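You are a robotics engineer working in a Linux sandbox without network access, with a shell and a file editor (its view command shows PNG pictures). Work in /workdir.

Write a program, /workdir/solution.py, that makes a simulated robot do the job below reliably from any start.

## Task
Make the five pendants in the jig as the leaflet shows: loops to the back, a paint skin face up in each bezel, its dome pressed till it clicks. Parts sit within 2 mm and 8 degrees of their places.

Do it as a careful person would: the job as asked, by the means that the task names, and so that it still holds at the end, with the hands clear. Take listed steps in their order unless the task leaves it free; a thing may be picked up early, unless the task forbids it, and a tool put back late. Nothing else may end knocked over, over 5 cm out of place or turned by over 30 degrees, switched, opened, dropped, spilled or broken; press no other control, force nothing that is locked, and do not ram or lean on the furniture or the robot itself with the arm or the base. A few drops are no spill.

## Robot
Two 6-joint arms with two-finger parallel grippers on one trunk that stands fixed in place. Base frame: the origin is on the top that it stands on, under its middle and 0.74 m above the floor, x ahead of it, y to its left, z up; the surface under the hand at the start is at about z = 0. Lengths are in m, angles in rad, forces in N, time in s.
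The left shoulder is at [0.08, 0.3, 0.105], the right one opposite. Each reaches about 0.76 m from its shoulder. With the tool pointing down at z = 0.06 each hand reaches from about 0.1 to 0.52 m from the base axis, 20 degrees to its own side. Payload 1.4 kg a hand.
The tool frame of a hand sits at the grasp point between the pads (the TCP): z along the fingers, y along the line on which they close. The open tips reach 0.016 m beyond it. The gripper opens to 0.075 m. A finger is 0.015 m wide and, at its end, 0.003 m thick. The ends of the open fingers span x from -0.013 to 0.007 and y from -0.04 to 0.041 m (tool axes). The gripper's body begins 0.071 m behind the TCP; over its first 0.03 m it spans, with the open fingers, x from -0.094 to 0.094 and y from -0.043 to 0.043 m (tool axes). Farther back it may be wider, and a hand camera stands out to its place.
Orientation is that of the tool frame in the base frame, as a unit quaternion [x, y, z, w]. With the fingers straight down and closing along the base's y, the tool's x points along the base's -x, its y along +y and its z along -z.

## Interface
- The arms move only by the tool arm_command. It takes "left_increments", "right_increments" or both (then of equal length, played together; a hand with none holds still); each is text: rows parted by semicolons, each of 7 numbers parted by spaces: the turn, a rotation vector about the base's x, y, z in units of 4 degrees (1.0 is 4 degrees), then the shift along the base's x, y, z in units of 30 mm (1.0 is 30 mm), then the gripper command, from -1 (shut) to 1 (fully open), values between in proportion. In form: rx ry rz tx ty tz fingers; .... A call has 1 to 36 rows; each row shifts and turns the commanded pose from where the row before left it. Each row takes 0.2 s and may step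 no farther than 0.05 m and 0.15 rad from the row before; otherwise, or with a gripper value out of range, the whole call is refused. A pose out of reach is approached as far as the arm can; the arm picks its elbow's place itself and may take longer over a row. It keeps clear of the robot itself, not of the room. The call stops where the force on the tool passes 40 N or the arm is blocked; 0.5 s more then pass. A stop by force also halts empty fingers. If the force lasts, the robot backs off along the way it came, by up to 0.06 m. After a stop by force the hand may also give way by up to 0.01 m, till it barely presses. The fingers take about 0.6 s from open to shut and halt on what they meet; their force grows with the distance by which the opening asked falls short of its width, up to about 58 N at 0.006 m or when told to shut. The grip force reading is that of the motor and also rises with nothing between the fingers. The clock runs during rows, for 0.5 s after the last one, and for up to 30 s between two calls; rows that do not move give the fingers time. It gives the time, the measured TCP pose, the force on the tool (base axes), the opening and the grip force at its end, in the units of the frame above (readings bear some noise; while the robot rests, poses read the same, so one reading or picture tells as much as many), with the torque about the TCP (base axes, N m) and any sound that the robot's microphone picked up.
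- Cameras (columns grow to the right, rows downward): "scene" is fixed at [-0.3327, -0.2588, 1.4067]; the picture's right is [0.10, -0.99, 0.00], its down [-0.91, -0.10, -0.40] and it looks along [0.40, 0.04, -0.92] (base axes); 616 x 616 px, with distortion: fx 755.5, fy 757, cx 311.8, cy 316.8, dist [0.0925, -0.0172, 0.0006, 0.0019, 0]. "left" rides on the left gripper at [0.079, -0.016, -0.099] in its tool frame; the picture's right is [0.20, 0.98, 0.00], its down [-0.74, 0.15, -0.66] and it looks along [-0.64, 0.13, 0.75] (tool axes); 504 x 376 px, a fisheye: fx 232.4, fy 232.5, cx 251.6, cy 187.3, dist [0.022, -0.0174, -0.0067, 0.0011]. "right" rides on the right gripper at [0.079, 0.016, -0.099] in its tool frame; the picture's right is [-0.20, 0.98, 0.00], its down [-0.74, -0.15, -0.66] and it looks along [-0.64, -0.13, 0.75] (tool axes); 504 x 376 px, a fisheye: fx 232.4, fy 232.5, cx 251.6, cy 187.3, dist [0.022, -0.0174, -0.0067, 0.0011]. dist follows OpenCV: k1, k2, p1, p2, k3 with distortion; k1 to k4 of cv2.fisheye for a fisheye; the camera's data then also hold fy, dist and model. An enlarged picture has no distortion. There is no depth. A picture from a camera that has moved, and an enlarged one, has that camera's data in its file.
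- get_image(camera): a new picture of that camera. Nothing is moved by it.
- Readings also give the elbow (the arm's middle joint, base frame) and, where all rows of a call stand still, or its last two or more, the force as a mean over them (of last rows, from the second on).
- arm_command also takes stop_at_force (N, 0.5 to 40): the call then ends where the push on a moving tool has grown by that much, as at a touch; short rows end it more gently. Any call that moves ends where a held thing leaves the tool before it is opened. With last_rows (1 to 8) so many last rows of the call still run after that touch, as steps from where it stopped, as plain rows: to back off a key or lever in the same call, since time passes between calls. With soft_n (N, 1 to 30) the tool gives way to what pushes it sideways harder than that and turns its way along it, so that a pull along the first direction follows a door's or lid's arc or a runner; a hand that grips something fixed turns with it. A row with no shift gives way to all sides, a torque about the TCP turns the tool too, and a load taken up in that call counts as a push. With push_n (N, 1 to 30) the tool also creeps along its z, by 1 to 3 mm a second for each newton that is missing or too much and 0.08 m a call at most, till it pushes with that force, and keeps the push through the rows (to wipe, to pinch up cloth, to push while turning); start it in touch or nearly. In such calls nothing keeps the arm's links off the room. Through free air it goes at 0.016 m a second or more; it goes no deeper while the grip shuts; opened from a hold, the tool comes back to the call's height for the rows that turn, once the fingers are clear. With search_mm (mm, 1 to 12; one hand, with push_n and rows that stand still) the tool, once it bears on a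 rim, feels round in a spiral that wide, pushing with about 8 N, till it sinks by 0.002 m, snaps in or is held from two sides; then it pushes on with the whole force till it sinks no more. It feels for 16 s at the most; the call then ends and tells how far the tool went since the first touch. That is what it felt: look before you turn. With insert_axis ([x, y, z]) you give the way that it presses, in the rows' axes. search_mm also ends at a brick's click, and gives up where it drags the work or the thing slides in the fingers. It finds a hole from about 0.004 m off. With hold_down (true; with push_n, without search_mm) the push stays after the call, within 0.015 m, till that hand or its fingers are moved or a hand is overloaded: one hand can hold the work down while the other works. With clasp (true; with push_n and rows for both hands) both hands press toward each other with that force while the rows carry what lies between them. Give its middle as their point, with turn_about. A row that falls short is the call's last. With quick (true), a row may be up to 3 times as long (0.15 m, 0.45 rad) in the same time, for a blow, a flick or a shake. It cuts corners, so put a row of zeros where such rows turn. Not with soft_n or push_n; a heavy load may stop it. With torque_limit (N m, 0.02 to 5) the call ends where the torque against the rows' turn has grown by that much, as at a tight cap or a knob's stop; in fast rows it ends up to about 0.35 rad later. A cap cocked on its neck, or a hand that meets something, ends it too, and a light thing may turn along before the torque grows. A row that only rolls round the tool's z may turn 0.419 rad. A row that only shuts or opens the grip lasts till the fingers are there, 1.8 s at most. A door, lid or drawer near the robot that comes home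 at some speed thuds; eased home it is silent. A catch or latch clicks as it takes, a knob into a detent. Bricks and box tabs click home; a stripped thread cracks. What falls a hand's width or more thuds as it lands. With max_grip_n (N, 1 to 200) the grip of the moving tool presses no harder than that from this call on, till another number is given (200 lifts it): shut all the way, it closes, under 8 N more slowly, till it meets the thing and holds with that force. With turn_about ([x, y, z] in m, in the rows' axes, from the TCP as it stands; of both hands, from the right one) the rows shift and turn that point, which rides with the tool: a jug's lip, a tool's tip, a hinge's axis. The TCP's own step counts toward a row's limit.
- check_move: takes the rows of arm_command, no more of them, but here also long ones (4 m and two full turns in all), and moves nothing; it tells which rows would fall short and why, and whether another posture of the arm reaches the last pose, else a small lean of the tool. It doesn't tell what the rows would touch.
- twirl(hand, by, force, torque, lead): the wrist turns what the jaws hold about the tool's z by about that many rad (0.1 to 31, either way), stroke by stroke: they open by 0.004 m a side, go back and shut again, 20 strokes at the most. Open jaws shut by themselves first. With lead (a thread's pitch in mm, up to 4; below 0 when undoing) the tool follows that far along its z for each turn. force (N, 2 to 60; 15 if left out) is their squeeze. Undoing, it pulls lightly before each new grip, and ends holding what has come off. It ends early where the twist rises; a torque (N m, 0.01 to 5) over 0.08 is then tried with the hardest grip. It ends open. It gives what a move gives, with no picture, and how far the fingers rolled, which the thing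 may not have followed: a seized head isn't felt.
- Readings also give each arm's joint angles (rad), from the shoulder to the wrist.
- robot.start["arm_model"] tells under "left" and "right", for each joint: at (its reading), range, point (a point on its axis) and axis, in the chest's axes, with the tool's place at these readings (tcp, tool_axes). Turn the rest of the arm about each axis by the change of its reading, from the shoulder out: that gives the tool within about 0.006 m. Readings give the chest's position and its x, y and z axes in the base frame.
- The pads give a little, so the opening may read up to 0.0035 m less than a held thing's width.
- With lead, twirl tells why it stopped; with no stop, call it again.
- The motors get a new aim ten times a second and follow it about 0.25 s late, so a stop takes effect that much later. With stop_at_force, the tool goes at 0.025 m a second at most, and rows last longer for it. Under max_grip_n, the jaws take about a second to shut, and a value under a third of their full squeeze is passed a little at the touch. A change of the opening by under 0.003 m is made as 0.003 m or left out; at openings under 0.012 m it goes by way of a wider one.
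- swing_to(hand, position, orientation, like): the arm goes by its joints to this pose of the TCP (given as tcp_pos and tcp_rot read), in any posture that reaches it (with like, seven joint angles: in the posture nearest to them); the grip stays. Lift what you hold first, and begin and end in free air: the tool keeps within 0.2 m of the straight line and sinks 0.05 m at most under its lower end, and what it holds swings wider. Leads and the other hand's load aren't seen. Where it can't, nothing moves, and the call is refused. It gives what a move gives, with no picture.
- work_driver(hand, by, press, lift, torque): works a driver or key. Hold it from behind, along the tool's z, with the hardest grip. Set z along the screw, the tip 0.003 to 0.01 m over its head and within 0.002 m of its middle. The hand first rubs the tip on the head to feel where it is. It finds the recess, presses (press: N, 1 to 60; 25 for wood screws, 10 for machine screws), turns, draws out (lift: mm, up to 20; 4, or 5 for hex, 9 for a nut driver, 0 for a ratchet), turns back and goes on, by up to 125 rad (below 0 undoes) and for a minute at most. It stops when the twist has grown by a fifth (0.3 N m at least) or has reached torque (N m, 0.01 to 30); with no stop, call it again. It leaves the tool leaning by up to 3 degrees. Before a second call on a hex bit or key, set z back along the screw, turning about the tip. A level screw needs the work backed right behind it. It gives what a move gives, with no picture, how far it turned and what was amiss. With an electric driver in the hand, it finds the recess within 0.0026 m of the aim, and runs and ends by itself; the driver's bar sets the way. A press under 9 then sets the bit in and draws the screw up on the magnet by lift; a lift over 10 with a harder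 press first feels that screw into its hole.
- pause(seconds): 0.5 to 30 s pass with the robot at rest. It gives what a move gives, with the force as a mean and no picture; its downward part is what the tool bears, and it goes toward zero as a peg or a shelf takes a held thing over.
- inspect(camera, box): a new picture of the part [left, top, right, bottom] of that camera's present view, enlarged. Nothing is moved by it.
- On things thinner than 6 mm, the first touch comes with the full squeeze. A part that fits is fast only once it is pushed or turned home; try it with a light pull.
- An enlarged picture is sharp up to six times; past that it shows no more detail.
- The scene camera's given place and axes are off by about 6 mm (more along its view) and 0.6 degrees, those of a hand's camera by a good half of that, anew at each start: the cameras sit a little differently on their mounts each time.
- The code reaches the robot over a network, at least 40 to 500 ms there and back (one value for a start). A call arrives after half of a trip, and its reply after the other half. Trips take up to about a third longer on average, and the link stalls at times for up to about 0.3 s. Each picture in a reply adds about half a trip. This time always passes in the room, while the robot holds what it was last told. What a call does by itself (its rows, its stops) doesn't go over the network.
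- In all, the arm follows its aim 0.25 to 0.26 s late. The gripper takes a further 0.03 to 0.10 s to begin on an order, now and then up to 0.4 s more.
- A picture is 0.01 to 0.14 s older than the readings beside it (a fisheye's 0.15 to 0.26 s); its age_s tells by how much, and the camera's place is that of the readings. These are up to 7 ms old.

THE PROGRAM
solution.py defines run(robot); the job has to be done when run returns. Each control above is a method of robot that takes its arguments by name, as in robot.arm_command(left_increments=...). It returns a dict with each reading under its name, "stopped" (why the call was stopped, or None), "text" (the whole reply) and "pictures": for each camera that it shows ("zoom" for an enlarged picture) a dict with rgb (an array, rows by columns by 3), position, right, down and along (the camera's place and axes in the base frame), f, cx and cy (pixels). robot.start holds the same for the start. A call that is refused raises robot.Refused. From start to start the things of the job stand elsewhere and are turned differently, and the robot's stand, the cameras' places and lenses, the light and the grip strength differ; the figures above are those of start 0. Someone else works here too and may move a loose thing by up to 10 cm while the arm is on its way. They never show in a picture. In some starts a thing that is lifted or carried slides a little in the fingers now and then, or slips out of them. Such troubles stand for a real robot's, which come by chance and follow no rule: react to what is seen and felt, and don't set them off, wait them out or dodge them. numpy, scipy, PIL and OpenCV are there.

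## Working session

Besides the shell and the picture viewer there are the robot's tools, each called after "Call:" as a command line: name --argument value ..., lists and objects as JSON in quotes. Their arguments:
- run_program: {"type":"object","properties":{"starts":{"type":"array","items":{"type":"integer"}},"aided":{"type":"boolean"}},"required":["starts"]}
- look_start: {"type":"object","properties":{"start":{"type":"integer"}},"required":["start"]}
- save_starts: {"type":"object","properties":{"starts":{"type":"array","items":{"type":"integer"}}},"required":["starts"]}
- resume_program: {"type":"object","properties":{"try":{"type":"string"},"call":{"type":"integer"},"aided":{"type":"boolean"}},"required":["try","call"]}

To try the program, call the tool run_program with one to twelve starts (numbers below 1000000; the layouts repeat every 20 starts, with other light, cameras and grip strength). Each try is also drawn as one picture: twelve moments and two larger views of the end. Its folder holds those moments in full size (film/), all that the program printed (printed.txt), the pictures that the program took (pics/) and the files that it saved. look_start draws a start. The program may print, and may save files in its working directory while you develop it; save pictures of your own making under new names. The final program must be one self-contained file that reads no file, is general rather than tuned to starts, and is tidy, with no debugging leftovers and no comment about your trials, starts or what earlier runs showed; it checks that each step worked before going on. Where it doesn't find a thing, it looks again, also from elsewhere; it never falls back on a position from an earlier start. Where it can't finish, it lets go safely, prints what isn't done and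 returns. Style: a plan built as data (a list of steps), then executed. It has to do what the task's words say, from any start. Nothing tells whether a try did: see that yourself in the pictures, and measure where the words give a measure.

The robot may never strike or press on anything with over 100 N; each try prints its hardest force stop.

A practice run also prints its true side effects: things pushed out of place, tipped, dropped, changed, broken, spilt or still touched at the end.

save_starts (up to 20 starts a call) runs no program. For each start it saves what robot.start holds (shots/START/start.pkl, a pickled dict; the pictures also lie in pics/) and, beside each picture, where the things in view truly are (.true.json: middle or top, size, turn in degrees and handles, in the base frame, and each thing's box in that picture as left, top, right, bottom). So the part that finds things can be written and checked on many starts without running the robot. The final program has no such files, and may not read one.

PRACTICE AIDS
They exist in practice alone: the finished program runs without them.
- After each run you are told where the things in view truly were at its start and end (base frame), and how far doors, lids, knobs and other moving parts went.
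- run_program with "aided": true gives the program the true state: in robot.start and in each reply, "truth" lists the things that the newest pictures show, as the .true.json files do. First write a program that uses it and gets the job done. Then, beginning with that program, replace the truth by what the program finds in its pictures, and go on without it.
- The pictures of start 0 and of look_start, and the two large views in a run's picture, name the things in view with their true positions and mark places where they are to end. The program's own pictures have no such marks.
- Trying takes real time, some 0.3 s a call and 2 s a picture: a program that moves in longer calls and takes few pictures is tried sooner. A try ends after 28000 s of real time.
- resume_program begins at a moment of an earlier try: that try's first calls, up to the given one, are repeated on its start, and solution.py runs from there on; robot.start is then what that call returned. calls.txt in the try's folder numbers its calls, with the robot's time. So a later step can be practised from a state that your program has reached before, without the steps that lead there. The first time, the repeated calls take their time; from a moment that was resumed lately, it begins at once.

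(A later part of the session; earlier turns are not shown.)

```bash
cd /workdir; cat src/f_work.py
```

```text
# ------------------------------------------------------------------ getting about

HOVER = 25 * MM
ROOM = 10 * MM      # between the hand and the robot itself, as a rule
NEAR = 75 * MM      # a fixture that lies so near the hand's work is measured afresh
LEANS = (0, -6, 8, -12, 16, -18, 24)


def leaning(degrees):
    """A lean of the hand about the line on which it closes; above zero its body goes away from the camera."""
    return twist([-degrees * DEG, 0, 0, 0, 0, 0])


def within(hand, goal, across, height):
    """Whether the hand is at a goal; the limits also hold for the rim of a part between its fingers."""
    miss = untwist(inv(goal) @ hand)
    shift = (hand - goal)[:3, 3]
    return (np.linalg.norm(shift[:2]) < across and abs(miss[2]) * 20 * MM < across
            and abs(shift[2]) < height and np.linalg.norm(miss[:2]) * 20 * MM < height)


class Scout(Bench):
    """Moves the arms, one at a time, and finds things."""

    def __init__(self, robot):
        super().__init__(robot)
        self.away = set(self.arms)      # the arms that are not parked
        self.reach = {}
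        self.failed_searches = Counter()

    def park(self, arm):
        if arm in self.away:
            arm.open_to(FULL_OPENING)
            arm.travel(arm.station(0, 0.22, 0.12))
            self.away.remove(arm)

    def make_room(self, arm):
        for other in self.arms:
            if other is not arm:
                self.park(other)

    def use(self, arm):
        """Gets an arm ready for work: the other one is parked, and its camera knows the fingertips."""
        self.make_room(arm)
        self.away.add(arm)
        for bearing, radius, z in ((0, 0.22, 0.12), (0, 0.3, 0.09), (40, 0.3, 0.09), (20, 0.2, 0.07),
                                   (55, 0.2, 0.07), (-20, 0.28, 0.12), (60, 0.3, 0.14)):
            if not arm.knows_tips:
                arm.open_to(FULL_OPENING)
                arm.travel(arm.station(arm.inward * bearing * DEG, radius, z))
                arm.find_tips()
        if not arm.knows_tips:
            raise Trouble(f"the {arm.side} camera cannot make out its fingertips")

    def reaches(self, arm, hand, room=ROOM):
        """Whether an arm can work at a pose, with this much room to spare."""
        key = arm, room, (hand.round(4) + 0).tobytes()
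        if key not in self.reach:
            self.reach[key] = arm.spans(hand) and self.has_room(arm, hand, room)
        return self.reach[key]

    def has_room(self, arm, hand, room):
        """Near its foot, the mast or the other arm, the robot is asked whether the hand is clear of it."""
        across = arm.inward * hand[1, 3] > 0.05
        if min(arm.radius(hand), np.linalg.norm(hand[:2, 3])) > 0.2 and not across:
            return True
        self.make_room(arm)
        tighter = pose(*(room * unit(arm.foot - hand[:2, 3]) * (-1 if across else 1)), -3 * MM) @ hand
        return arm.clear([raised(hand, HOVER + arm.RISE)]
                         + [tighter @ pose(yaw=side * room / 0.12) for side in (1, -1)])

    def stance(self, place, turns):
        """An arm that can work at a pose with one of these turns, and the hand's pose against it."""
        self.reach.clear()
        arms = sorted(self.arms, key=lambda arm: arm not in self.away)
        for lean, arm, turn in product(LEANS[:4], arms, turns):
            hand = pose(yaw=turn * DEG) @ leaning(lean)
            if self.reaches(arm, place @ hand):
                self.use(arm)
                return arm, hand
        raise Trouble("no arm reaches the spot")

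    def get_bearings(self, arm, fixture):
        """Measures the hand against a fixture; if it is not to be seen, both are reckoned afresh for the next try."""
        if not self.register(arm, fixture):
            arm.unlearn()
            self.find_again(fixture)
            raise Trouble(f"the {arm.side} hand cannot make out the {fixture.name}")

    def find_again(self, fixture):
        """Looks with the scene camera for a fixture that may have been moved."""
        if not self.held():
            self.make_room(None)
        self.notice_fixture(self.scene_view(fixture.place, 0.28), fixture, fixture.place, 0.12)

    def steer(self, arm, goal, look, across, height, easing=0.15):
        """Lowers the hand onto goal() and looks, again and again, till it is truly there or keeps being held up."""
        held_up = 0
        for attempt in range(9):
            arm.lower(goal())
            held_up += sum((arm.hand - goal())[2, 3] > height * MM for height in (1.5, 5))
            look()
            slack = 1 + easing * max(attempt - 2, 0)
            if within(arm.hand, goal(), slack * across, slack * height):
                return
            if held_up > 3:
                break
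        arm.failed.append(goal())
        arm.lag = np.zeros(6)
        raise Trouble(f"the {arm.side} hand does not settle where it should")

    def lookouts(self):
        """Moves the hands from one high view to the next; gives each arm as it arrives."""
        for bearing, radius in ((0, 0.22), (50, 0.22), (-50, 0.24), (25, 0.3), (-80, 0.26), (60, 0.33)):
            for arm in self.arms[::-1]:
                goal = arm.station(arm.inward * bearing * DEG, radius, 0.12)
                work_there = any(fixture.place is not None and apart(fixture.place, goal) < 0.3
                                 for fixture in self.fixtures)
                if bearing >= 0 or work_there:
                    self.make_room(arm)
                    self.away.add(arm)
                    arm.travel(goal)
                    yield arm

    def survey(self):
        """Finds the jig, the boards and the parts; the hands look where the scene camera cannot."""
        def unseen():
            return [fixture for fixture in self.fixtures if fixture.place is None]

        def notice(picture, x, y):
            for fixture in unseen():
                self.notice_fixture(picture, fixture, pose(x, y, 0, -np.pi / 2), 0.2)

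        self.make_room(None)
        lookouts = self.lookouts()
        while unseen():
            for y in (-0.42, -0.14, 0.14, 0.42):
                if unseen():
                    notice(self.scene_view(pose(0.23, y), 0.33), 0.23, y)
            if unseen():
                arm = next(lookouts, None)
                if arm is None:
                    raise Trouble(f"the {unseen()[0].name} is nowhere to be seen")
                notice(arm.view(ring(levelled(arm.hand, 0), 0.3)), *arm.hand[:2, 3])
        for board in self.boards:
            self.notice_parts(self.scene_view(board.place, 0.17), board.place, 0.13, [POST_TOP], on_posts=True)
        for spot in 2 * self.half_boards():
            if len(self.known()) < len(self.parts):
                self.look_over(spot)

    def half_boards(self):
        """The middles of the boards' halves, those with the most bare posts first."""
        bare = Counter((board, np.sign(post[0, 3])) for board, post in self.bare_posts())
        halves = sorted(product(self.boards, (-1, 1)), key=lambda half: -bare[half])
        return [board.place @ pose(70 * MM * side) for board, side in halves]

    def hover_over(self, spot):
        """Brings the nearer hand to a high view of a spot; gives its arm."""
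        arm = min(self.arms, key=lambda arm: arm.radius(spot) + 0.05 * (arm not in self.away))
        self.use(arm)
        arm.open_to(FULL_OPENING)
        bearing, radius = np.clip(arm.bearing(spot), -1.4, 1.4), np.clip(arm.radius(spot) + 0.03, 0.2, 0.35)
        arm.travel(arm.station(bearing, radius, 0.1))
        fixture = self.nearest_fixture(spot)
        if fixture.distance(spot) < NEAR and not self.register(arm, fixture):
            self.notice_fixture(arm.view(ring(levelled(spot, 0), 0.3)), fixture, fixture.place, 0.12)
            self.register(arm, fixture)
        return arm

    def look_over(self, spot, stray=None):
        """Looks round a spot for the missing parts, and harder for one that has strayed."""
        arm = self.hover_over(spot)
        picture = arm.view(ring(levelled(spot, 0), 0.13))
        self.notice_parts(picture, spot, 0.1, [POST_TOP, BOARD_TOP / 2], on_posts=stray is None)
        if stray and stray.missing and stray.left_at is not None:
            self.notice_stray(arm, stray, spot)

    def topple(self, spot, stray):
        """Pushes a fallen part that stands on its edge near a spot over to its freer side, and looks there."""
        place = self.find_standing(self.hover_over(spot).view(ring(levelled(spot, 0), 0.13)), stray, spot)
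        if place is None:
            return
        obstacles, height = self.obstacles(stray)[:, :2], self.floor(place) + 0.75 * stray.width(0)
        start, end = sorted((pose(*apply(place, [side * 25 * MM, 0, 0])[:2], height, -np.pi / 2) for side in (-1, 1)),
                            key=lambda at: np.linalg.norm(obstacles - at[:2, 3], axis=1).min())
        arm, hand = self.stance(start, (0, 30, -30, 60, -60))
        arm.grip()
        arm.lower(raised(start @ hand, 12 * MM))
        arm.lower(start @ hand)
        arm.glide(end @ hand)
        arm.rise(HOVER)
        self.look_over(end, stray)

    def look_from_scene(self, spot):
        self.find_again(self.nearest_fixture(spot))
        self.notice_parts(self.scene_view(spot, 0.16), spot, 0.11, [BOARD_TOP])

    def search(self, part):
        """Looks for a missing part, where it is likely and then all over; it yields at each sighting."""
        likely = self.half_boards()
        if part.left_at is not None:
            likely = [pose(y=y * MM) @ part.left_at for y in (0, 50, -50)]
        elif part.on is not None:
            likely.sort(key=lambda spot: apart(spot, part.place))
        ys = [fixture.place[1, 3] for fixture in self.fixtures]
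        all_over = [pose(x, y) for x in (0.13, 0.3) for y in np.arange(min(ys) - 0.15, max(ys) + 0.24, 0.16)]
        all_over.sort(key=lambda spot: apart(spot, likely[0]) if likely else 0)
        by_hand, on_edge = (partial(look, stray=part) for look in (self.look_over, self.topple))
        if self.failed_searches[part] < 2:
            for look, spots in ((by_hand, likely), (on_edge, likely * part.fell), (self.look_from_scene, all_over),
                                (by_hand, all_over), (on_edge, all_over * part.fell)):
                for spot in spots:
                    look(spot)
                    if not part.missing:
                        yield
        self.failed_searches[part] += 1
        self.misleading.clear()
        raise Trouble(f"the {part.name} is nowhere to be seen")


# ------------------------------------------------------------------ handling the parts

# For each kind, in metres.  tips, highest: how far above its underside the fingertips take it, as a rule
# and at the most.  higher: how much more if it is upside down.  barrier: how far above its seat the fence
# or rim round it ends.  drop: how far above its seat it is let go at the least.  across: how well it has
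# to be centred for that.
Handling = namedtuple("Handling", "tips highest higher barrier drop across")
HANDLING = {"bezel": Handling(4.5 * MM, 7.0 * MM, 1.5 * MM, FENCE_HEIGHT, 1.7 * MM, 0.7 * MM),
            "skin": Handling(0.6 * MM, 1.7 * MM, 0.0, RIM - FLOOR, 1.5 * MM, 0.9 * MM),
            "dome": Handling(4.0 * MM, 5.5 * MM, 3.0 * MM, RIM - FLOOR - HEIGHTS["skin"], 4.5 * MM, 0.9 * MM)}

# turn and lean: of the hand against the part.  spare: between an open finger and the part.
# hand: its pose in the part's frame.  cost: how awkward the grip is.
Grip = namedtuple("Grip", "turn lean spare hand cost")
STEEP = 30      # the lean at which a part is taken to be turned over
SPARES = (7 * MM, 3.5 * MM)
SAG = 1.5 * MM      # how far the hand sinks while its fingers shut
NEAT, AWKWARD, BLOCKED = 1.7, 4.2, 8.0      # costs; only a neat grip will do for seating a part

# How a part is carried.  spin is its turn against where it is to rest: on a post of a board or,
# where post is None, in its seat.  A part that is upside down goes to one of the jig's LEDGES instead.
Carry = namedtuple("Carry", "arm grip spin fixture post")
LEDGES = [pose(x * MM, 67 * MM, 6 * MM) for x in (-82, 82)]       # just above its back edge, beside the nests


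def tip_corners(hand, opening):
    return apply(hand, [(x * opening / 2, y * TIP_HALF_WIDTH, 0) for x in (-1, 1) for y in (-1, 1)])


class Worker(Scout):
    """Carries out the steps."""

    def __init__(self, robot):
        super().__init__(robot)
        self.carry = None

    # Choosing how to carry

    def grip_on(self, part, place, obstacles, turn, lean, spare):
        """A grip on a part, raised as far as it may be to keep the fingers off what stands round it."""
        handling, width = HANDLING[part.kind], part.width(turn)
        hand = pose(z=handling.tips + handling.higher * part.flipped, yaw=turn) @ leaning(lean)
        x, y, z = apply(inv(place @ hand), obstacles).T
        above = np.maximum(z, 0)
        in_the_way = ((np.abs(x) > width / 2 - 2 * MM) & (np.abs(x) < width / 2 + spare + 5 * MM + 0.2 * above)
                      & (y > -7.5 * MM) & (y < 7.5 * MM + 0.87 * above))
        lift = max([0, *(z[in_the_way] + SAG + 0.5 * MM)]
                   + [self.floor(pose(*corner)) - corner[2] - 1.0 * MM
                      for corner in tip_corners(place @ hand, width + 2 * spare)])
        excess = max(handling.tips + lift - handling.highest, 0)
        skew = 0 if part.shape is ROUND else round(abs(wrap(turn, np.pi / 2)), 3)
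        cost = (abs(lean) * (lean != STEEP) / (8 if part.kind == "skin" else 10) + 2 * (spare < SPARES[0])
                + (2 + skew / 2 if skew else 0) + lift / (5 * MM) + (BLOCKED + 2 * excess / MM if excess else 0))
        return Grip(turn, lean, spare, raised(hand, lift - excess), cost)

    def grips(self, part, place, leans=LEANS):
        turns = np.arange(0, 360, 15) * DEG
        if part.kind == "bezel":        # the fingers keep off the loop
            turns = turns[np.abs(np.cos(turns)) > 0.7]
        obstacles = self.obstacles(part)
        obstacles = obstacles[np.linalg.norm(obstacles - place[:3, 3], axis=1) < 60 * MM]
        return [self.grip_on(part, place, obstacles, *style) for style in product(turns, leans, SPARES)]

    def way(self, part, start, end, grips, most=NEAT, room=ROOM):
        """The best arm, grip of at most this cost and spin that take a part between two poses, or None."""
        arms = [arm for arm in self.arms if max(arm.radius(start), arm.radius(end)) < arm.LONGEST]
        ends = {spin: end @ pose(yaw=spin) for spin in np.arange(0, 2 * np.pi - DEG, part.period or 15 * DEG)}
        options = []
        for arm, grip in product(arms, [grip for grip in grips if grip.cost <= most]):
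            cost = (grip.cost + arm.strain(start @ grip.hand) + 0.3 * (arm not in self.away)
                    + 0.3 * abs(np.sin(grip.turn)) * (part.kind == "bezel"))
            options += [(cost + arm.strain(ends[spin] @ grip.hand), arm, grip, spin) for spin in ends]
< truncated lines 295-376 >
..., attempt):
        def look():
            if not self.sight(arm, part, (0.4, 3, 3, 1.5), 5 * MM):
                raise Trouble(f"the {part.name} is not where it was")

        arm, grip = self.carry[:2]
        arm.open_to(part.width(grip.turn) + 2 * grip.spare)
        above = max(other.solid()[:, 2].max() for other in [part, *self.contents(part)]) + 4 * MM
        above -= (part.place @ grip.hand)[2, 3]
        self.steer(arm, lambda: raised(part.place @ grip.hand, above), look, grip.spare / 2, 3 * MM)
        self.steer(arm, lambda: part.place @ grip.hand, look, 1.2 * MM, 0.9 * MM, 0.15 * (1 + attempt))
        arm.grip()
        if arm.opening > part.width(grip.turn) + 2 * MM:
            self.let_go(arm)
            self.doubt(part)
            raise Trouble(f"the fingers meet something wider than the {part.name}")
        part.set(part.place, arm)
        part.local[0, 3] = 0
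        part.done.clear()
        arm.rise(HOVER + 5 * MM)
        self.check_grip(arm, part)
        turn = 20 * DEG if grip.cost <= NEAT else 50 * DEG
        if not self.locate(arm.view(part.solid(8)), part, (1.5, 3, 0.8, 1.5), 4 * MM, turn=turn):
            raise Trouble(f"the {part.name} cannot be made out in the hand")

    def freer_spot(self, part):
        """A near pose with more room for the fingers to which a part can slide on its underside, or None."""
        obstacles = apply(inv(part.place), self.obstacles(part))
        obstacles = obstacles[obstacles[:, 2] > 2 * MM, :2] / MM
        best, least = None, BLOCKED
        for way in np.arange(12) * np.pi / 6:
            for length in range(6, 43, 6):
                shift = length * np.array([np.cos(way), np.sin(way)])
                end = part.place @ pose(*shift * MM)
                gaps = np.linalg.norm(np.maximum(np.abs(obstacles - shift) - part.shape.core, 0), axis=1)
                if gaps.min() < part.shape.radius + part.growth - 3 or (end - part.place)[2, 3] < -2 * MM:
                    break
                cost = min(grip.cost for grip in self.grips(part, end, [0])) + length / 10
                if cost < least:
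                    best, least = end, cost
        return best

    def slide(self, part, end):
        """Slides a part toward a pose, with the shut fingertips pressed lightly on its top."""
        def over(height):
            top = FLOOR if part.kind == "bezel" and not part.flipped else HEIGHTS[part.kind]
            return pose(*apply(part.place, [0, 0, top]) + [0, 0, height * MM], -np.pi / 2)

        def look(radius=5 * MM):
            self.sight(arm, part, (1, 4, 4, 1.5), radius)

        shift = (end - part.place)[:3, 3]
        arm, hand = self.stance(over(0), (0, 30, -30, 60, -60))
        arm.grip()
        arm.lower(over(30) @ hand)
        self.register(arm, self.nearest_fixture(part.place))
        look(10 * MM)
        self.steer(arm, lambda: over(12) @ hand, look, 2 * MM, 2 * MM)
        arm.glide(over(-3) @ hand)
        arm.drag(shift[:2])
        arm.rise(HOVER + 10 * MM)
        self.release(part, pose(*shift) @ part.place)

    def fetch(self, part, attempt):
        """Finds a part and picks it up in a grip that suits where it goes next, or else slides it clear."""
        search, costs = self.search(part), [NEAT, AWKWARD, BLOCKED, np.inf]
        while costs:
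            if part.missing:
                next(search)
            self.carry, flipped = self.choose(part), part.flipped
            if self.carry is None:
                if self.level(part.place) == POST_TOP:
                    break
                self.doubt(part)
            elif (self.carry.grip.cost > BLOCKED and costs[0] >= BLOCKED and self.level(part.place) != POST_TOP
                  and attempt % 3 < 2 and (end := self.freer_spot(part)) is not None):
                return self.slide(part, end)
            elif self.approach(part, attempt) and self.suits(part, costs.pop(0)) and part.flipped == flipped:
                part.fell = part.fell and part.kind == "dome"       # only its click tells how a dome lies
                return self.pick(part, attempt)
        raise Trouble(f"no grip suits the {part.name}")

    def check_grip(self, arm, part):
        if not arm.holds():
            raise Trouble(f"the {part.name} has slipped out of the hand")

    def follow(self, picture, part):
        """Measures a held part again if it has slid in the fingers; a dome is too faint for that."""
        if part.kind == "dome":
            return
        unmoved = fit(picture, part.model, part.place, spread(0.1, 0.1, 0.1, 0.05), 0.4 * MM).support > FAIR
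        if not unmoved and not self.locate(picture, part, (2, 3, 1, 2), 6 * MM):
            raise Trouble(f"the {part.name} cannot be made out in the hand")

    # Placing

    def look_at_nest(self, arm, part):
        """Measures the hand against the nest and against the bezel in it; gives the picture."""
        picture = self.view_nest(arm, part)
        bezel, bare = self.bezel(part), picture.hidden.copy()
        if part is not bezel:
            self.mask(picture, [other for other in self.known(bezel) if other.kind != "dome"])
            found = fit(picture, bezel.model, levelled(bezel.place, JIG_TOP), spread(0.2, 1, 0.5, 0.1), 2 * MM)
            if found.support < FAINT:
                raise Trouble(f"the {bezel.name} cannot be made out in its nest")
            bezel.set(found.pose)
            picture.hidden = bare
        return picture

    def put(self, part, attempt):
        """Carries the held part to its seat or post and lets go of it there."""
        arm, _, spin, fixture, post = self.carry
        handling = HANDLING[part.kind]
        barrier, least = (handling.barrier, handling.drop) if post is None else (0, 1.7 * MM)

        def rest():
            return (self.seat(part) if post is None else fixture.place @ post) @ pose(yaw=spin)

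        def goal(height=None):
            if height is None:
                height = max(least, barrier + 1.3 * MM - tip_corners(inv(part.local), arm.opening)[:, 2].min())
            return raised(rest(), height) @ inv(part.local)

        def look(widely=False):
            self.check_grip(arm, part)
            if widely or post is not None:
                self.follow(arm.view(part.solid(8)), part)
                self.get_bearings(arm, fixture)
            else:
                self.follow(self.look_at_nest(arm, part), part)
            if tilt_of(goal()) > 35 * DEG or arm.margin(goal()) < 0.03:
                raise Trouble(f"the {part.name} sits too far askew in the hand")

        arm.lower(goal(barrier + 20 * MM))
        look(widely=True)
        self.steer(arm, lambda: goal(barrier + 6 * MM), look, 1.5 * MM, 2.5 * MM)
        self.steer(arm, goal, look, handling.across if post is None else 1.5 * MM, (2.3 if attempt else 1.4) * MM)
        self.release(part, rest())
        self.let_go(arm)

    def let_go(self, arm):
        arm.grip(arm.opening + 12 * MM)
        arm.rise(HOVER)

    def set_aside(self, part, lean=0, height=None):
        """Lays the held part down on a free spot of the table, or lets go of it at this height over one."""
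        self.reach.clear()
        arm = part.on
        spots = [arm.station(bearing * DEG, radius, 0) for bearing in range(-85, 86, 5)
                 for radius in (0.2, 0.23, 0.26, 0.29, 0.32, 0.35)]
        free = [spot for spot in spots
                if spot[0, 3] < self.jig.place[0, 3] + 0.03 and np.linalg.norm(spot[:2, 3]) > 0.2
                and all(apart(other.place, spot) > 70 * MM for other in self.known(part))]
        free.sort(key=lambda spot: 0.01 * apart(spot, self.jig.place)
                  - min(self.nearest_fixture(spot).distance(spot), 55 * MM))
        height = height or 1 * MM - min(apply(part.local, hull(part.shape, part.growth, 0, 0))[:, 2].min(), 0)
        goals = (raised(spot, height) @ leaning(lean) for spot in free)
        goal = next((goal for goal in goals if self.reaches(arm, goal)), None)
        if goal is None:
            raise Trouble(f"there is no room to lay down the {part.name}")
        arm.travel(raised(goal, arm.CARRY_HEIGHT))
        arm.lower(raised(goal, 9 * MM))
        arm.lower(goal)
        self.release(part, levelled(part.place, 0))
        self.let_go(arm)

    def turn_over(self, part):
        """Drags the lightly held part over the jig's back edge, where it pivots in the fingers, and lays it down."""
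        arm, grip, _, jig, ledge = self.carry
        hang = part.width(grip.turn + np.pi / 2) / 2

        def behind(distance, above=0):
            return jig.place @ ledge @ pose(0, distance * MM, above * MM + max(hang - 20 * MM, 0)) @ leaning(-STEEP)

        def look():
            self.check_grip(arm, part)
            self.get_bearings(arm, jig)

        arm.lower(behind(30, 20))
        look()
        self.steer(arm, lambda: behind(30), look, 3 * MM, 1.5 * MM)
        arm.play([arm.aim] * 2, max_grip_n=2.5)
        for waypoint in ((16, 0), (11, 0), (6, 0), (2, 1), (-2, 1), (-6, 2), (-10, 3), (-12, 3)):
            arm.glide(behind(*waypoint))
        arm.rise(2 * HOVER)
        self.check_grip(arm, part)
        self.set_aside(part, -STEEP, hang + 2 * MM)
        self.lose(part)
        part.flipped = False

    # Checking and mending

    def visit(self, part):
        """Brings an open hand over a part's nest; gives its arm."""
        place = levelled(self.seat(self.bezel(part))) @ pose(z=RIM)
        arm, hand = self.stance(place, (0, 30, -30))
        arm.open_to(55 * MM)
        arm.lower(raised(place @ hand, HOVER))
        self.get_bearings(arm, self.jig)
        return arm

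    def is_seated(self, arm, part, slack=1.0):
        """Looks whether a part lies in its seat, and notes where it is."""
        picture = self.look_at_nest(arm, part)
        bezel, seat = self.bezel(part), self.seat(part)
        if (part.kind == "skin" and self.lies_flat(picture, part)
                or part.kind == "dome" and self.is_glazed(picture, part)):
            part.set(seat, bezel)
            part.missing = False
            return True
        part.set(levelled(part.place, seat[2, 3]), self.jig)
        if part.kind == "dome":
            self.mask_others(picture, part)
        sigma = (0.5, 3, 2, 0.3) if part is bezel else (3, 3, 2, 2)
        part.missing = not self.locate(picture, part, sigma, 20 * MM, [JIG_TOP + RIM])
        miss = inv(seat) @ part.place
        if (part is not bezel or part.missing or part.flipped or np.linalg.norm(miss[:2, 3]) > slack * 1.2 * MM
                or abs(yaw_of(miss)) > slack * 4 * DEG or tilt_of(miss) > 4 * DEG or miss[2, 3] > 1.8 * MM):
            return False
        part.set(levelled(part.place, JIG_TOP))
        return True

    def tuck(self, part, turns):
        """Closes the fingers on a part just above its bezel's rim, so that an edge resting there slips in."""
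        def rim():
            return levelled(self.bezel(part).place, JIG_TOP + RIM + SAG + 2.5 * MM)

        arm, hand = self.stance(rim(), turns)
        width = part.width(yaw_of(hand))
        arm.open_to(width + 22 * MM)
        arm.lower(raised(rim() @ hand, HOVER))
        self.register(arm, self.jig)
        for height, across, up in ((14 * MM, 3 * MM, 3 * MM), (0, 0.7 * MM, 0.6 * MM)):
            self.steer(arm, lambda: raised(rim() @ hand, height), lambda: self.look_at_nest(arm, part), across, up)
        arm.grip(width + 0.5 * MM)
        self.let_go(arm)
        return arm

    def settles(self, arm, part, slack):
        """Whether a part that was let go at its nest is seated, if need be after tucking it in."""
        if self.is_seated(arm, part, slack):
            return True
        for turns in ((0,), (90, -90)):
            astray = part.kind != "dome" if part.missing else apart(part.place, self.seat(part)) > 8 * MM
            if part.kind == "bezel" or part.flipped or astray:
                break
            if self.is_seated(self.tuck(part, turns), part, slack):
                return True
        return False

    def back_off(self):
        """Takes the hands straight up out of the work; tells whether a part has slipped out."""
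        for arm in self.away:
            arm.withdraw()
        part = self.held()
        if part is None or part.on.holds():
            return False
        self.release(part, part.place)
        self.lose(part)
        return True

    def clear_away(self):
        """Puts down what is still held and parks the hands."""
        for _ in range(3):
            try:
                if self.held():
                    self.set_aside(self.held())
                return self.make_room(None)
            except (Trouble, self.robot.Refused) as trouble:
                print(f"To clear the hands away: {trouble}.")
                self.back_off()

    # The steps

    def seat_part(self, part, attempt):
        """Brings a part into its seat, by way of a post if need be."""
        slack = min(1 + 0.15 * attempt, 1.6)
        for _ in range(6):
            if part is not self.held():
                lies_near = part.on is not None and apart(part.place, self.seat(part)) < 30 * MM
                if lies_near and not part.flipped and self.settles(self.visit(part), part, slack):
                    return
                self.fetch(part, attempt)
            if part is not self.held():
                continue
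            if part.flipped and self.carry.fixture is self.jig:
                self.turn_over(part)
                continue
            self.put(part, attempt)
            if self.carry.post is None and self.settles(self.carry.arm, part, slack):
                return
            if self.carry.post is None:
                break
        raise Trouble(f"the {part.name} did not come to rest in its seat")

    def press(self, dome, attempt):
        """Presses a dome with the shut fingertips till it clicks."""
        def top():
            return levelled(self.seat(dome)) @ pose(z=HEIGHTS["dome"] + 7 * MM)

        if attempt > 1:
            self.tuck(dome, (0,) if attempt % 2 else (90, -90))
        arm, hand = self.stance(top(), (0, 30, -30))
        arm.grip()
        arm.lower(raised(top() @ hand, 12 * MM))
        if attempt:
            self.register(arm, self.jig)
        self.look_at_nest(arm, dome)
        self.steer(arm, lambda: top() @ hand, lambda: self.look_at_nest(arm, dome), 1.2 * MM, 2.5 * MM)
        heard = arm.push_down(36 if attempt else 28)
        arm.rise(HOVER)
        if not re.search("snap|click", heard):
            dome.done.clear()
            dome.flipped = dome.fell
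            raise Trouble(f"the {dome.name} did not click")

    def check(self, bezel, attempt):
        """Looks whether a finished pendant still sits well in its nest."""
        if not self.is_seated(self.visit(bezel), bezel, min(1.2 + 0.15 * attempt, 1.7)):
            bezel.done.clear()
            raise Trouble(f"the {bezel.name} has shifted in its nest")
```

```bash
cd /workdir; cat src/c_vision.py src/g_plan.py
```

```text
# ------------------------------------------------------------------ vision

Fit = namedtuple("Fit", "pose support count")


class Picture:
    """An enlarged (distortion-free) picture, and the camera's pose when it was taken."""

    def __init__(self, data):
        self.rgb = np.ascontiguousarray(data["rgb"], np.float32)
        self.tone = 16 * np.sqrt(self.rgb)
        self.f = float(data["f"])
        self.centre = np.array([data["cx"], data["cy"]], float)
        self.camera = frame([data["right"], data["down"], data["along"]], data["position"])
        self.hidden = np.zeros(self.rgb.shape[:2], np.uint8)
        grain = gaussian_filter1d(cv2.blur(self.tone, (1, 5)), 0.7, axis=1, order=1)
        self.faint = max(1.0, 3 * np.median(np.sqrt((grain ** 2).mean(2))))     # the least edge that counts

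    def project(self, points):
        seen = apply(inv(self.camera), points)
        return self.f * seen[..., :2] / np.maximum(seen[..., 2:], 0.01) + self.centre

    def onto_level(self, pixels, z):
        """Where the rays through these pixels meet the level z."""
        rays = np.c_[(pixels - self.centre) / self.f, np.ones(len(pixels))] @ self.camera[:3, :3].T
        eye = self.camera[:3, 3]
        return eye + rays * ((z - eye[2]) / np.minimum(rays[:, 2:], -0.05))

    def pixel_size(self, point):
        return max(apply(inv(self.camera), point)[2], 0.02) / self.f

    def hide(self, points, margin=3):
        """Leaves what lies behind this convex solid out of later fits."""
        pixels = np.clip(self.project(points), -4000, 4000)
        outline = cv2.convexHull(pixels.round().astype(np.int32))
        cv2.fillConvexPoly(self.hidden, outline, 1)
        cv2.polylines(self.hidden, [outline], True, 1, 2 * margin)

    def shows(self, pixels, border=4):
        height, width = self.hidden.shape
        inside = ((pixels >= border) & (pixels < [width - border, height - border])).all(-1)
        at = np.where(inside[..., None], pixels, 0).astype(int)
        return inside & (self.hidden[at[..., 1], at[..., 0]] == 0)

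    def sample(self, image, pixels):
        pixels = pixels.astype(np.float32)
        return cv2.remap(image, pixels[..., 0], pixels[..., 1], cv2.INTER_LINEAR,
                         borderMode=cv2.BORDER_REPLICATE)

    def colours(self, points):
        """The colours at those of these points that show, relative to the light neutral tones."""
        pixels = self.project(points)
        pixels = pixels[self.shows(pixels)]
        if len(pixels) < 5:
            return None
        flat = self.rgb[::4, ::4].reshape(-1, 3)
        neutral = flat[np.ptp(flat, axis=1) < 0.3 * flat.max(1) + 2]
        grey = neutral.mean(1)
        white = np.median(neutral[grey >= np.percentile(grey, 80)], axis=0)
        return (self.sample(cv2.blur(self.rgb, (3, 3)), pixels[None])[0] + 1) / (white + 1)


def edge_steps(picture, pixels, normals, signs, reach, keep=4):
    """The strongest steps of colour across each expected edge: their offsets and strengths."""
    offsets = np.arange(-np.ceil(reach) - 3, np.ceil(reach) + 3.01, 0.5)
    along = np.c_[-normals[:, 1], normals[:, 0]]
    line = pixels[:, None] + offsets[None, :, None] * normals[:, None]
    profile = np.mean([picture.sample(picture.tone, line + k * along[:, None])
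                       for k in (-2, -1, 0, 1, 2)], axis=0)
    slope = 2 * gaussian_filter1d(profile, 1.4, axis=1, order=1)
    strength = np.where(signs[:, None] == 0, np.sqrt((slope ** 2).mean(2)),
                        signs[:, None] * slope.mean(2))
    before, middle, after = strength[:, 4:-6], strength[:, 5:-5], strength[:, 6:-4]
    peaks = np.where((middle >= before) & (middle > after) & (middle > 0), middle, 0)
    shift = 0.25 * (before - after) / np.minimum(before - 2 * middle + after, -1e-6)
    best = np.argsort(-peaks, axis=1)[:, :keep]
    places = offsets[5:-5] + np.clip(shift, -0.25, 0.25)
    return np.take_along_axis(places, best, 1), np.take_along_axis(peaks, best, 1)


def seen_edges(picture, model, place):
    """The model's edge points that the picture can show: points, pixels, normals and signs."""
    points, along, outward, signs = model.edges(apply(inv(place), picture.camera[:3, 3]))
    pixels = picture.project(apply(place, points))
    tangents = unit(picture.project(apply(place, points + 1e-4 * along)) - pixels)
    normals = np.c_[-tangents[:, 1], tangents[:, 0]]
    outside = picture.project(apply(place, points + 1e-4 * outward)) - pixels
    normals *= np.where((outside * normals).sum(1) < 0, -1, 1)[:, None]
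    shown = picture.shows(pixels)
    return points[shown], pixels[shown], normals[shown], signs[shown]


def fit(picture, model, guess, sigma, reach, start=None):
    """Moves a model from its guessed pose till its edges lie on those of the picture.

    sigma holds the pose near the guess, and reach bounds the search across an edge.
    """
    place = guess if start is None else start
    size = picture.pixel_size(place[:3, 3])
    finest = max(0.5, 0.08 * MM / size)
    width = max(reach / size / 2, finest)
    widths = list(np.geomspace(width, finest, 2 + int(2 * np.log(width / finest)))) + [finest]
    for width in widths:
        points, pixels, normals, signs = seen_edges(picture, model, place)
        if len(points) < 8:
            return Fit(place, 0.0, 0)
        offsets, strengths = edge_steps(picture, pixels, normals, signs, 2.5 * width + 2)
        merit = strengths ** 2 / (strengths ** 2 + picture.faint ** 2)
        merit *= strengths / (strengths[:, :1] + 1e-6)
        noise = width * np.sqrt(max(len(points), 30) / 30)
        for _ in range(4):
            to_camera = inv(picture.camera) @ place
            seen = apply(to_camera, points)
            now = picture.f * seen[:, :2] / seen[:, 2:] + picture.centre
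            misses = offsets + ((pixels - now) * normals).sum(1)[:, None]
            weights = merit * np.exp(-0.5 * (misses / width) ** 2)
            weights /= weights.sum(1, keepdims=True) + 0.15
            pull = np.c_[normals, -(normals * seen[:, :2]).sum(1) / seen[:, 2]]
            pull = (picture.f * pull / seen[:, 2:]) @ to_camera[:3, :3]
            slopes = np.c_[np.cross(points, pull), pull] / noise
            normal = slopes.T @ (slopes * weights.sum(1)[:, None]) + np.diag(sigma ** -2)
            wanted = slopes.T @ (weights * misses).sum(1) / noise
            wanted -= untwist(inv(guess) @ place) / sigma ** 2
            place = place @ twist(np.linalg.solve(normal, wanted))
    agree = (np.abs(misses) < 2.5 * finest) & (strengths > np.maximum(0.4 * strengths[:, :1], picture.faint))
    return Fit(place, float(agree.any(1).mean()), len(points))


def match(picture, model, guess, radius, turns, cell, count=1):
    """The level poses near a guess at which the model's edges agree best with the picture's.

    The picture is flattened onto the model's level, and the directions of its edges
    are correlated with the model's.  Gives (score, pose) pairs, the best first.
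    """
    z = guess[2, 3] + model.level
    half = int(np.ceil((model.radius + 0.012) / cell))
    span = half + int(np.ceil(radius / cell))
    fine = int(np.clip(round(cell / picture.pixel_size(guess[:3, 3])), 1, 3))
    steps = (np.arange((2 * span + 1) * fine) - (fine - 1) / 2) / fine - span
    xs, ys = np.meshgrid(guess[0, 3] + cell * steps, guess[1, 3] + cell * steps)
    pixels = picture.project(np.dstack([xs, ys, np.full_like(xs, z)]))
    size = (2 * span + 1,) * 2
    flat = cv2.resize(picture.sample(picture.tone, pixels), size, interpolation=cv2.INTER_AREA)
    shown = cv2.resize(picture.shows(pixels).astype(np.float32), size, interpolation=cv2.INTER_AREA)
    dx, dy = (cv2.Sobel(flat, cv2.CV_32F, *order, scale=1 / 8) for order in ((1, 0), (0, 1)))
    xx, yy, xy = (dx * dx).mean(2), (dy * dy).mean(2), (dx * dy).mean(2)
    gain = shown / (xx + yy + picture.faint ** 2)
    maps = [cv2.GaussianBlur(part * gain, (0, 0), 0.8) for part in (xx - yy, 2 * xy)]
    best = np.full((2 * (span - half) + 1,) * 2, -1.0, np.float32)
    best_turn = np.zeros_like(best)
    for turn in turns:
        place = guess @ pose(yaw=turn)
        points, along = model.edges(apply(inv(place), picture.camera[:3, 3]))[:2]
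        first, second = (picture.onto_level(picture.project(apply(place, p)), z)[:, :2]
                         for p in (points, points + 1e-4 * along))
        angles = 2 * np.arctan2(*(second - first).T[::-1]) + np.pi
        at = np.clip(((first - guess[:2, 3]) / cell).round().astype(int) + half, 0, 2 * half)
        score = 0
        for image, values in zip(maps, (np.cos(angles), np.sin(angles))):
            kernel = np.zeros((2 * half + 1,) * 2, np.float32)
            np.add.at(kernel, (at[:, 1], at[:, 0]), values / len(values))
            score = score + cv2.matchTemplate(image, kernel, cv2.TM_CCORR)
        best_turn[score > best] = turn
        best = np.maximum(best, score)
    found = []
    for _ in range(count):
        _, score, _, (column, row) = cv2.minMaxLoc(best)
        shift = cell * (np.array([column, row]) - (span - half))
        found.append((score, pose(*shift) @ guess @ pose(yaw=best_turn[row, column])))
        cv2.circle(best, (column, row), int(0.008 / cell) + 1, -1.0, -1)
    return found


# ------------------------------------------------------------------ the plan

Step = namedtuple("Step", "stage action part")
ACTIONS = {"seat": Worker.seat_part, "press": Worker.press, "check": Worker.check}
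STAGES = (("bezel", ["seat"]), ("skin", ["seat"]), ("dome", ["seat", "press"]), ("bezel", ["check"]))
PASSES, ROUNDS, TRIES = 2, 3, 3
SLIPS = 2       # so many in a step do not count as failed tries


def make_plan(worker):
    """The leaflet's steps.  Within a stage the parts nearest to the jig go first, which frees their posts."""
    def distance(part):
        return np.inf if part.missing else apart(part.place, worker.jig.place)

    return [Step(stage, action, part)
            for stage, (kind, actions) in enumerate(STAGES)
            for part in sorted((part for part in worker.parts if part.kind == kind), key=distance)
            for action in actions]


def undone(plan):
    return [step for step in plan if step.action not in step.part.done]


def next_step(plan, failures, held):
    """Of the earliest stage, the step for the part in the hand or else the one whose turn it is."""
    first = {}
    for step in undone(plan):
        first.setdefault(step.part.pendant, step)
    ready = [step for step in first.values() if failures[step] < ROUNDS * TRIES]
    return min(ready, key=lambda step: (step.stage, step.part is not held, failures[step] // TRIES), default=None)


def execute(worker, plan):
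    """Works through the plan.  After a round of failed tries, a step starts afresh from its bezel."""
    failures, slips = Counter(), Counter()
    while step := next_step(plan, failures, worker.held()):
        try:
            if worker.held() and (worker.held() is not step.part or failures[step] % TRIES == 0):
                worker.set_aside(worker.held())
            ACTIONS[step.action](worker, step.part, failures[step])
            step.part.done.add(step.action)
        except (Trouble, worker.robot.Refused) as trouble:
            print(f"To {step.action} the {step.part.name}: {trouble}.")
            if worker.back_off() and slips[step] < SLIPS:
                slips[step] += 1
                continue
            failures[step] += 1
            if failures[step] % TRIES == 0:
                worker.bezel(step.part).done.clear()


def run(robot):
    worker = Worker(robot)
    try:
        worker.survey()
    except (Trouble, robot.Refused) as trouble:
        print(f"No pendant is made: {trouble}.")
        return
    plan = make_plan(worker)
    for _ in range(PASSES):
        execute(worker, plan)
    worker.clear_away()
    for step in undone(plan):
        print(f"Not done: {step.action} the {step.part.name}.")
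```

```bash
cd /workdir; cat src/d_arm.py
```

```text
# ------------------------------------------------------------------ cameras and arms

class Trouble(Exception):
    """A step cannot go on as it was planned."""


def enlarge(robot, camera, place, points):
    """An enlarged picture that just holds these points, by a camera that has this pose."""
    lens = robot.start["pictures"][camera]
    size = np.array(lens["rgb"].shape[1::-1])
    seen = apply(inv(place), points)
    angles = np.arctan2(np.linalg.norm(seen[:, :2], axis=1), seen[:, 2])
    radii = np.tan(np.minimum(angles, 1.2)) if camera == "scene" else angles
    pixels = [lens["cx"], lens["cy"]] + lens["f"] * radii[:, None] * unit(seen[:, :2])
    if camera != "scene":
        pixels = np.clip(pixels, [lens["cx"] - 165, 0], [lens["cx"] + 165, 290])
    side = int(np.clip(np.ptp(pixels, axis=0).max(), 84, size.min()))
    corner = np.clip((pixels.min(0) + pixels.max(0) - side) / 2, 0, size - side).astype(int)
    reply = robot.inspect(camera=camera, box=[*corner.tolist(), *(corner + side).tolist()])
    return Picture(reply["pictures"]["zoom"])


class Arm:
    """One arm, with what has been learnt of how it differs from its readings.

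    The joints stick, so a pose is reached well only by a move that ends with every joint
    running the same way as the last time.  lower() makes such a move and keeps the lag.
    """

    JOINTS = [0, 1, 3, 4, 5, 6]
    RUN_UP = np.array([0.03, -0.025, -0.02, 0, -0.03, 0.035])   # of the joints that a descent may leave still
    RISE = 24 * MM
    SAFE_HEIGHT = 46 * MM       # of the fingertips: above the parts, wherever they lie
    CARRY_HEIGHT = 62 * MM
    INNER_RADIUS = 0.185        # nearer to its foot, the hand may not turn freely
    WRIST = 0.2                 # behind the fingertips
    HINGE = 0.28                # the slant of the readings turns the hand about a point so far behind them
    EASY_REACH = 0.39           # of the wrist
    LONGEST = 0.55              # no pose farther from its foot is worth trying
    SHOULDER = 80 * MM          # nearer to its foot, the shoulder is in the camera's way
    MOST_SLANT = 10 * DEG       # that the readings may have
    LIFTS = (-22 * MM, 10 * MM)     # how much higher the hand may be than it reads
    MOST_LAG = 0.04             # of a joint behind its command, in free air
    GRIP_FORCE = 15

    def __init__(self, robot, side):
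        self.robot, self.side = robot, side
        model = robot.start["arm_model"][side]
        chest = frame(robot.start["chest axes"], robot.start["chest position"])
        self.rest = np.array(model["at"])[self.JOINTS]
        self.limits = np.array(model["range"])[self.JOINTS]
        self.pivots = apply(chest, np.array(model["point"])[self.JOINTS])
        self.axes = unit(np.array(model["axis"])[self.JOINTS] @ chest[:3, :3].T)
        self.rest_pose = chest @ frame(model["tool_axes"], model["tcp"]) @ HAND
        self.foot = self.pivots[0, :2]
        self.inward = -np.sign(self.foot[1])        # the sense of a bearing toward the other arm
        self.unlearn()
        self.fingers, self.halted, self.strokes = 1.0, None, 0
        self.failed = deque(maxlen=6)       # poses that it fell short of, or from which it saw nothing
        self.note(robot.start)
        self.aim = self.read
        self.mount = inv(self.read) @ Picture(robot.start["pictures"][side]).camera
        self.knows_tips = False

    def note(self, reply):
        tool = np.eye(4)
        tool[:3, :3] = Rotation.from_quat(reply[f"{self.side}_tcp_rot"]).as_matrix()
        tool[:3, 3] = reply[f"{self.side}_tcp_pos"]
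        self.read = tool @ HAND
        self.opening = reply[f"{self.side}_width"]

    # Geometry

    def forward(self, joints):
        """The hand's pose at these joint angles, and how it moves with each of them."""
        chain, axes, pivots = np.eye(4), [], []
        for axis, pivot, turn in zip(self.axes, self.pivots, joints - self.rest):
            axes.append(chain[:3, :3] @ axis)
            pivots.append(apply(chain, pivot))
            link = twist([*(axis * turn), 0, 0, 0])
            link[:3, 3] = pivot - link[:3, :3] @ pivot
            chain = chain @ link
        hand = chain @ self.rest_pose
        return hand, np.c_[axes, np.cross(axes, hand[:3, 3] - pivots)].T

    def solve(self, hand):
        """The joint angles for a pose of the hand, or for the nearest one within reach."""
        bearing = self.bearing(hand)
        turn, roll = self.axes[0, 2] * np.array([bearing, wrap(bearing - yaw_of(hand) - np.pi / 2)])
        joints = np.array([turn, 0.2, 1.8, 1.15, 1.57, roll])
        for _ in range(25):
            now, slopes = self.forward(joints)
            miss = np.r_[untwist(hand @ inv(now))[:3], (hand - now)[:3, 3]]
            damping = 0.15 * np.linalg.norm(miss) + 1e-7
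            step = np.linalg.solve(slopes.T @ slopes + damping * np.eye(6), slopes.T @ miss)
            joints += step
            if np.abs(step).max() < 1e-4:
                break
        return joints

    def bearing(self, place):
        return np.arctan2(*(place[:2, 3] - self.foot)[::-1])

    def radius(self, place):
        return np.linalg.norm(place[:2, 3] - self.foot)

    def strain(self, hand):
        """How uneasy a pose is: turned far, or at so long a reach that its height is poorly kept."""
        stretch = np.linalg.norm(hand[:2, 3] + self.WRIST * hand[:2, 2] - self.foot) - self.EASY_REACH
        return abs(wrap(yaw_of(hand) + np.pi / 2)) / np.pi + 60 * max(stretch, 0)

    def station(self, bearing, radius, z):
        """The pose of a hand that points straight away from the arm's foot."""
        return pose(*(self.foot + radius * np.array([np.cos(bearing), np.sin(bearing)])), z, bearing - np.pi / 2)

    def corrected(self, place, way=1):
        """The true pose for a pose that is read or, with way -1, the other way round."""
        result = raised(place, way * self.lift)
        slant = apply(pose(yaw=self.bearing(place)), way * self.slant)
        result[:3, :3] = twist([*slant, 0, 0, 0])[:3, :3] @ place[:3, :3]
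        return raised(result, self.HINGE * (place[2, 2] - result[2, 2]))

    @property
    def hand(self):
        return self.corrected(self.read)

    place = hand

    def errors(self, seen, known):
        """The slant and the lift of the readings, as a thing shows them whose turn and height are known."""
        truly = known @ inv(seen) @ self.hand
        slant = apply(pose(yaw=-self.bearing(self.read)), untwist(truly @ inv(self.read))[:3])
        return slant, truly[2, 3] - self.read[2, 3] - self.HINGE * (self.read[2, 2] - truly[2, 2])

    def believes(self, seen, known):
        slant, lift = self.errors(seen, known)
        return np.linalg.norm(slant[:2]) < self.MOST_SLANT and self.LIFTS[0] < lift < self.LIFTS[1]

    def learn(self, seen, known):
        """Corrects the readings by such a thing; gives the correction."""
        before = self.hand
        self.slant, self.lift = self.errors(seen, known)
        return self.hand @ inv(before)

    def unlearn(self):
        """Takes the readings as they are: no lag of the joints, no slant and no error of height."""
        self.lag, self.slant, self.lift = np.zeros(6), np.zeros(3), 0.0

    def margin(self, goal):
        """How far the joints stay from their ends at this pose; below zero where it is out of reach."""
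        goal = self.corrected(goal, -1)
        joints = self.solve(goal)
        if not np.allclose(self.forward(joints)[0], goal, atol=1e-3):
            return -1.0
        return np.minimum(joints - self.limits[:, 0], self.limits[:, 1] - joints).min()

    def spans(self, goal):
        """Whether the hand can come down onto a pose with a free view, and has not failed there before."""
        return (self.radius(goal) < self.LONGEST and self.radius(goal @ self.mount) > self.SHOULDER
                and not any(apart(goal, other) < 20 * MM and turn_between(goal, other) < 5 * DEG
                            for other in self.failed)
                and all(self.margin(raised(goal, height * MM)) > least
                        for height, least in ((50, 0.0), (25, 0.05), (0, 0.09))))

    def clear(self, goals):
        """Whether the robot lets the hand go to the first of these poses and on through the rest."""
        goals = [self.corrected(goal, -1) for goal in goals]
        route = self.route(goals[0])
        route = route[::-(1 + len(route) // 20)][::-1]
        reply = self.robot.check_move(**self.rows([self.within_limits(place) for place in route + goals]))
        short = re.search(r"fall short: row ([\d, ]+)", reply["text"])
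        return not short or max(map(int, re.findall(r"\d+", short[1]))) <= len(route)

    def route(self, end):
        """Poses that lead at carrying height to above this one, round the arm's own foot."""
        def over(place, bearing=None, radius=None):
            bearing = self.bearing(place) if bearing is None else bearing
            radius = self.radius(place) if radius is None else radius
            result = pose(yaw=bearing - self.bearing(place)) @ place
            result[:2, 3] = self.foot + radius * np.array([np.cos(bearing), np.sin(bearing)])
            result[2, 3] = max(place[2, 3], self.CARRY_HEIGHT - self.lift)
            return result

        ends = [over(place, radius=max(self.radius(place), self.INNER_RADIUS)) for place in (self.aim, end)]
        turns = [pose(yaw=np.pi / 2 - self.bearing(place)) @ place for place in ends]
        turns = [np.r_[untwist(turn @ pose(yaw=-yaw_of(turn)))[:2], yaw_of(turn)] for turn in turns]
        count = int(max(apart(*ends) / 0.03, np.linalg.norm(turns[1] - turns[0]) / 0.12)) + 2
        poses = [over(self.aim)]
        for share in np.linspace(0, 1, count):
            place = pose(*((1 - share) * ends[0] + share * ends[1])[:3, 3])
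            *lean, yaw = (1 - share) * turns[0] + share * turns[1]
            place = place @ pose(yaw=self.bearing(place) - np.pi / 2) @ twist([*lean, 0, 0, 0, 0]) @ pose(yaw=yaw)
            poses.append(over(place, radius=max(self.radius(place), self.INNER_RADIUS)))
        return poses + [over(end)]

    # Moves

    def rows(self, poses):
        tools = [place @ inv(HAND) for place in [self.aim, *poses]]
        rows = [[*untwist(after @ inv(before))[:3] / (4 * DEG), *(after - before)[:3, 3] / 0.03, self.fingers]
                for before, after in zip(tools, tools[1:])]
        return {f"{self.side}_increments": "; ".join(" ".join(f"{v:.5f}" for v in row) for row in rows)}

    def within_limits(self, place):
        """The pose, or the nearest one that leaves the wrist some room."""
        joints = self.solve(place)
        return self.forward(np.clip(joints, self.limits[:, 0] + 0.015, self.limits[:, 1] - 0.015))[0]

    def play(self, poses, **options):
        """Commands these poses, one row each unless they lie too far apart; gives the last reply."""
        steps = []
        poses = [self.within_limits(place) for place in poses]
        for before, after in zip([self.aim, *poses], poses):
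            change = untwist(inv(before) @ after)
            count = int(max(np.linalg.norm(change[:3]) / 0.14, np.linalg.norm(change[3:]) / 0.04)) + 1
            steps += [before @ twist(change * (k + 1) / count) for k in range(count)]
        for first in range(0, len(steps), 36):
            part = steps[first:first + 36]
            reply = self.robot.arm_command(**self.rows(part), **options)
            self.note(reply)
            self.halted = reply["stopped"] or ("out of reach" if "out of reach" in reply["text"] else None)
            self.aim = self.read if self.halted else part[-1]
            if self.halted:
                break
        return reply

    def move(self, poses):
        self.play(poses)
        if self.halted == "out of reach":
            self.failed.append(self.corrected(poses[-1]))
        if self.halted:
            raise Trouble(f"the {self.side} arm was halted: {self.halted}")

    def open_to(self, opening):
        """Sets the opening that the fingers take during the next move."""
        self.fingers = float(np.clip(2 * opening / FULL_OPENING - 1, -1, 1))

    def holds(self):
        """Whether a part keeps the shut fingers apart."""
        return self.opening > 24 * MM

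    def grip(self, opening=0.0):
        """Opens or shuts the fingers where the hand stands."""
        self.open_to(opening)
        self.play([self.aim] * 2, max_grip_n=self.GRIP_FORCE)

    def rise(self, height):
        self.move([raised(self.aim, height / 2)] + [raised(self.aim, height)] * 3)

    def withdraw(self):
        """Goes straight up to carrying height; where a halt has left the command astray, it is reckoned afresh."""
        for _ in range(3):
            self.play([raised(self.aim, max(self.CARRY_HEIGHT - self.hand[2, 3], 0))] * 3)
            if np.abs(self.solve(self.aim) - self.solve(self.read)).max() < self.MOST_LAG:
                return
            self.aim, self.lag = self.read, np.zeros(6)

    def glide(self, goal):
        """Shifts the hand slowly toward a pose, without turning it."""
        shift = (goal - self.hand)[:3, 3]
        self.move([pose(*shift * share) @ self.aim for share in (0.25, 0.5, 0.75, 1, 1)])

    def drag(self, shift):
        """Drags what the hand presses on: the command runs ahead till the hand has followed, then eases off."""
        start, aim, gone = self.read, self.aim, np.zeros(3)
        length, way = np.linalg.norm(shift), unit(shift)
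        for ahead in np.arange(6 * MM, length + 36 * MM, 4 * MM):
            if gone[:2] @ way < length - 1 * MM:
                self.move([pose(*ahead * way, gone[2]) @ aim] * 2)
                gone = (self.read - start)[:3, 3]
        self.move([pose(*gone) @ aim] * 2)

    def travel(self, goal):
        goal = self.corrected(goal, -1)
        self.move(self.route(goal) + [goal] * 2)
        self.strokes = 0

    def lower(self, goal):
        """Comes straight down onto a pose, after a run-up above it."""
        far = apart(self.hand, goal) > 25 * MM or abs(yaw_of(inv(self.hand) @ goal)) > 20 * DEG
        if far:
            self.lag = np.clip(self.lag, -0.015, 0.015)
        end = self.forward(self.solve(self.corrected(goal, -1)) + self.lag)[0]
        top = self.solve(raised(end, max(self.RISE, self.SAFE_HEIGHT - goal[2, 3])))
        top[3] = min(top[3], self.limits[3, 1] - 0.02)
        run_up = [self.forward(top + share * self.RUN_UP)[0] for share in (1, 1, 0.75, 0.5, 0.3, 0.15, 0)]
        top = run_up[-1]
        if far:
            self.move(self.route(top))
        lead = [raised(self.aim, max(top[2, 3] - self.aim[2, 3], 0))] * 2
        self.move(lead + run_up + [raised(end, height * MM) for height in (18, 12, 8, 5, 3, 1.5, 0, 0, 0)])
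        lag = np.clip(self.solve(self.aim) - self.solve(self.read), -self.MOST_LAG, self.MOST_LAG)
        self.strokes = 1 if far else self.strokes + 1
        self.lag += (lag - self.lag) * max(1 / self.strokes, 0.5)

    def push_down(self, force):
        """Pushes straight down till the force has grown by this much; gives what was heard."""
        reply = self.play([raised(self.aim, -4 * MM * row) for row in range(1, 33)], stop_at_force=force)
        heard = re.search(r"heard: (.*)", reply["text"])
        return heard[1] if heard else ""

    # The hand's camera

    def view(self, points):
        """An enlarged picture of these points, with the hand marked as hiding what is behind."""
        picture = enlarge(self.robot, self.side, self.hand @ self.mount, points)
        picture.camera = self.hand @ self.mount
        for solid in hand_solids(self.opening):
            picture.hide(apply(self.hand, solid))
        return picture

    def find_tips(self):
        """Measures where the camera sits against the open fingers; it takes a light background."""
        picture = enlarge(self.robot, self.side, self.mount,
                          MM * np.array([(-48, -12, 0), (48, -12, 0), (-48, 25, 20), (48, 25, 20)]))
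        picture.camera = self.mount
        model = finger_model(FULL_OPENING)
        best = max((fit(picture, model, np.eye(4), spread(0.2, 0.2, 4, 4), 4 * MM, pose(x * MM, y * MM))
                    for x in (-4, 0, 4) for y in (-5, 0, 5)), key=lambda found: found.support)
        if best.support > 0.9:
            self.mount = inv(best.pose) @ self.mount
            self.knows_tips = True
```

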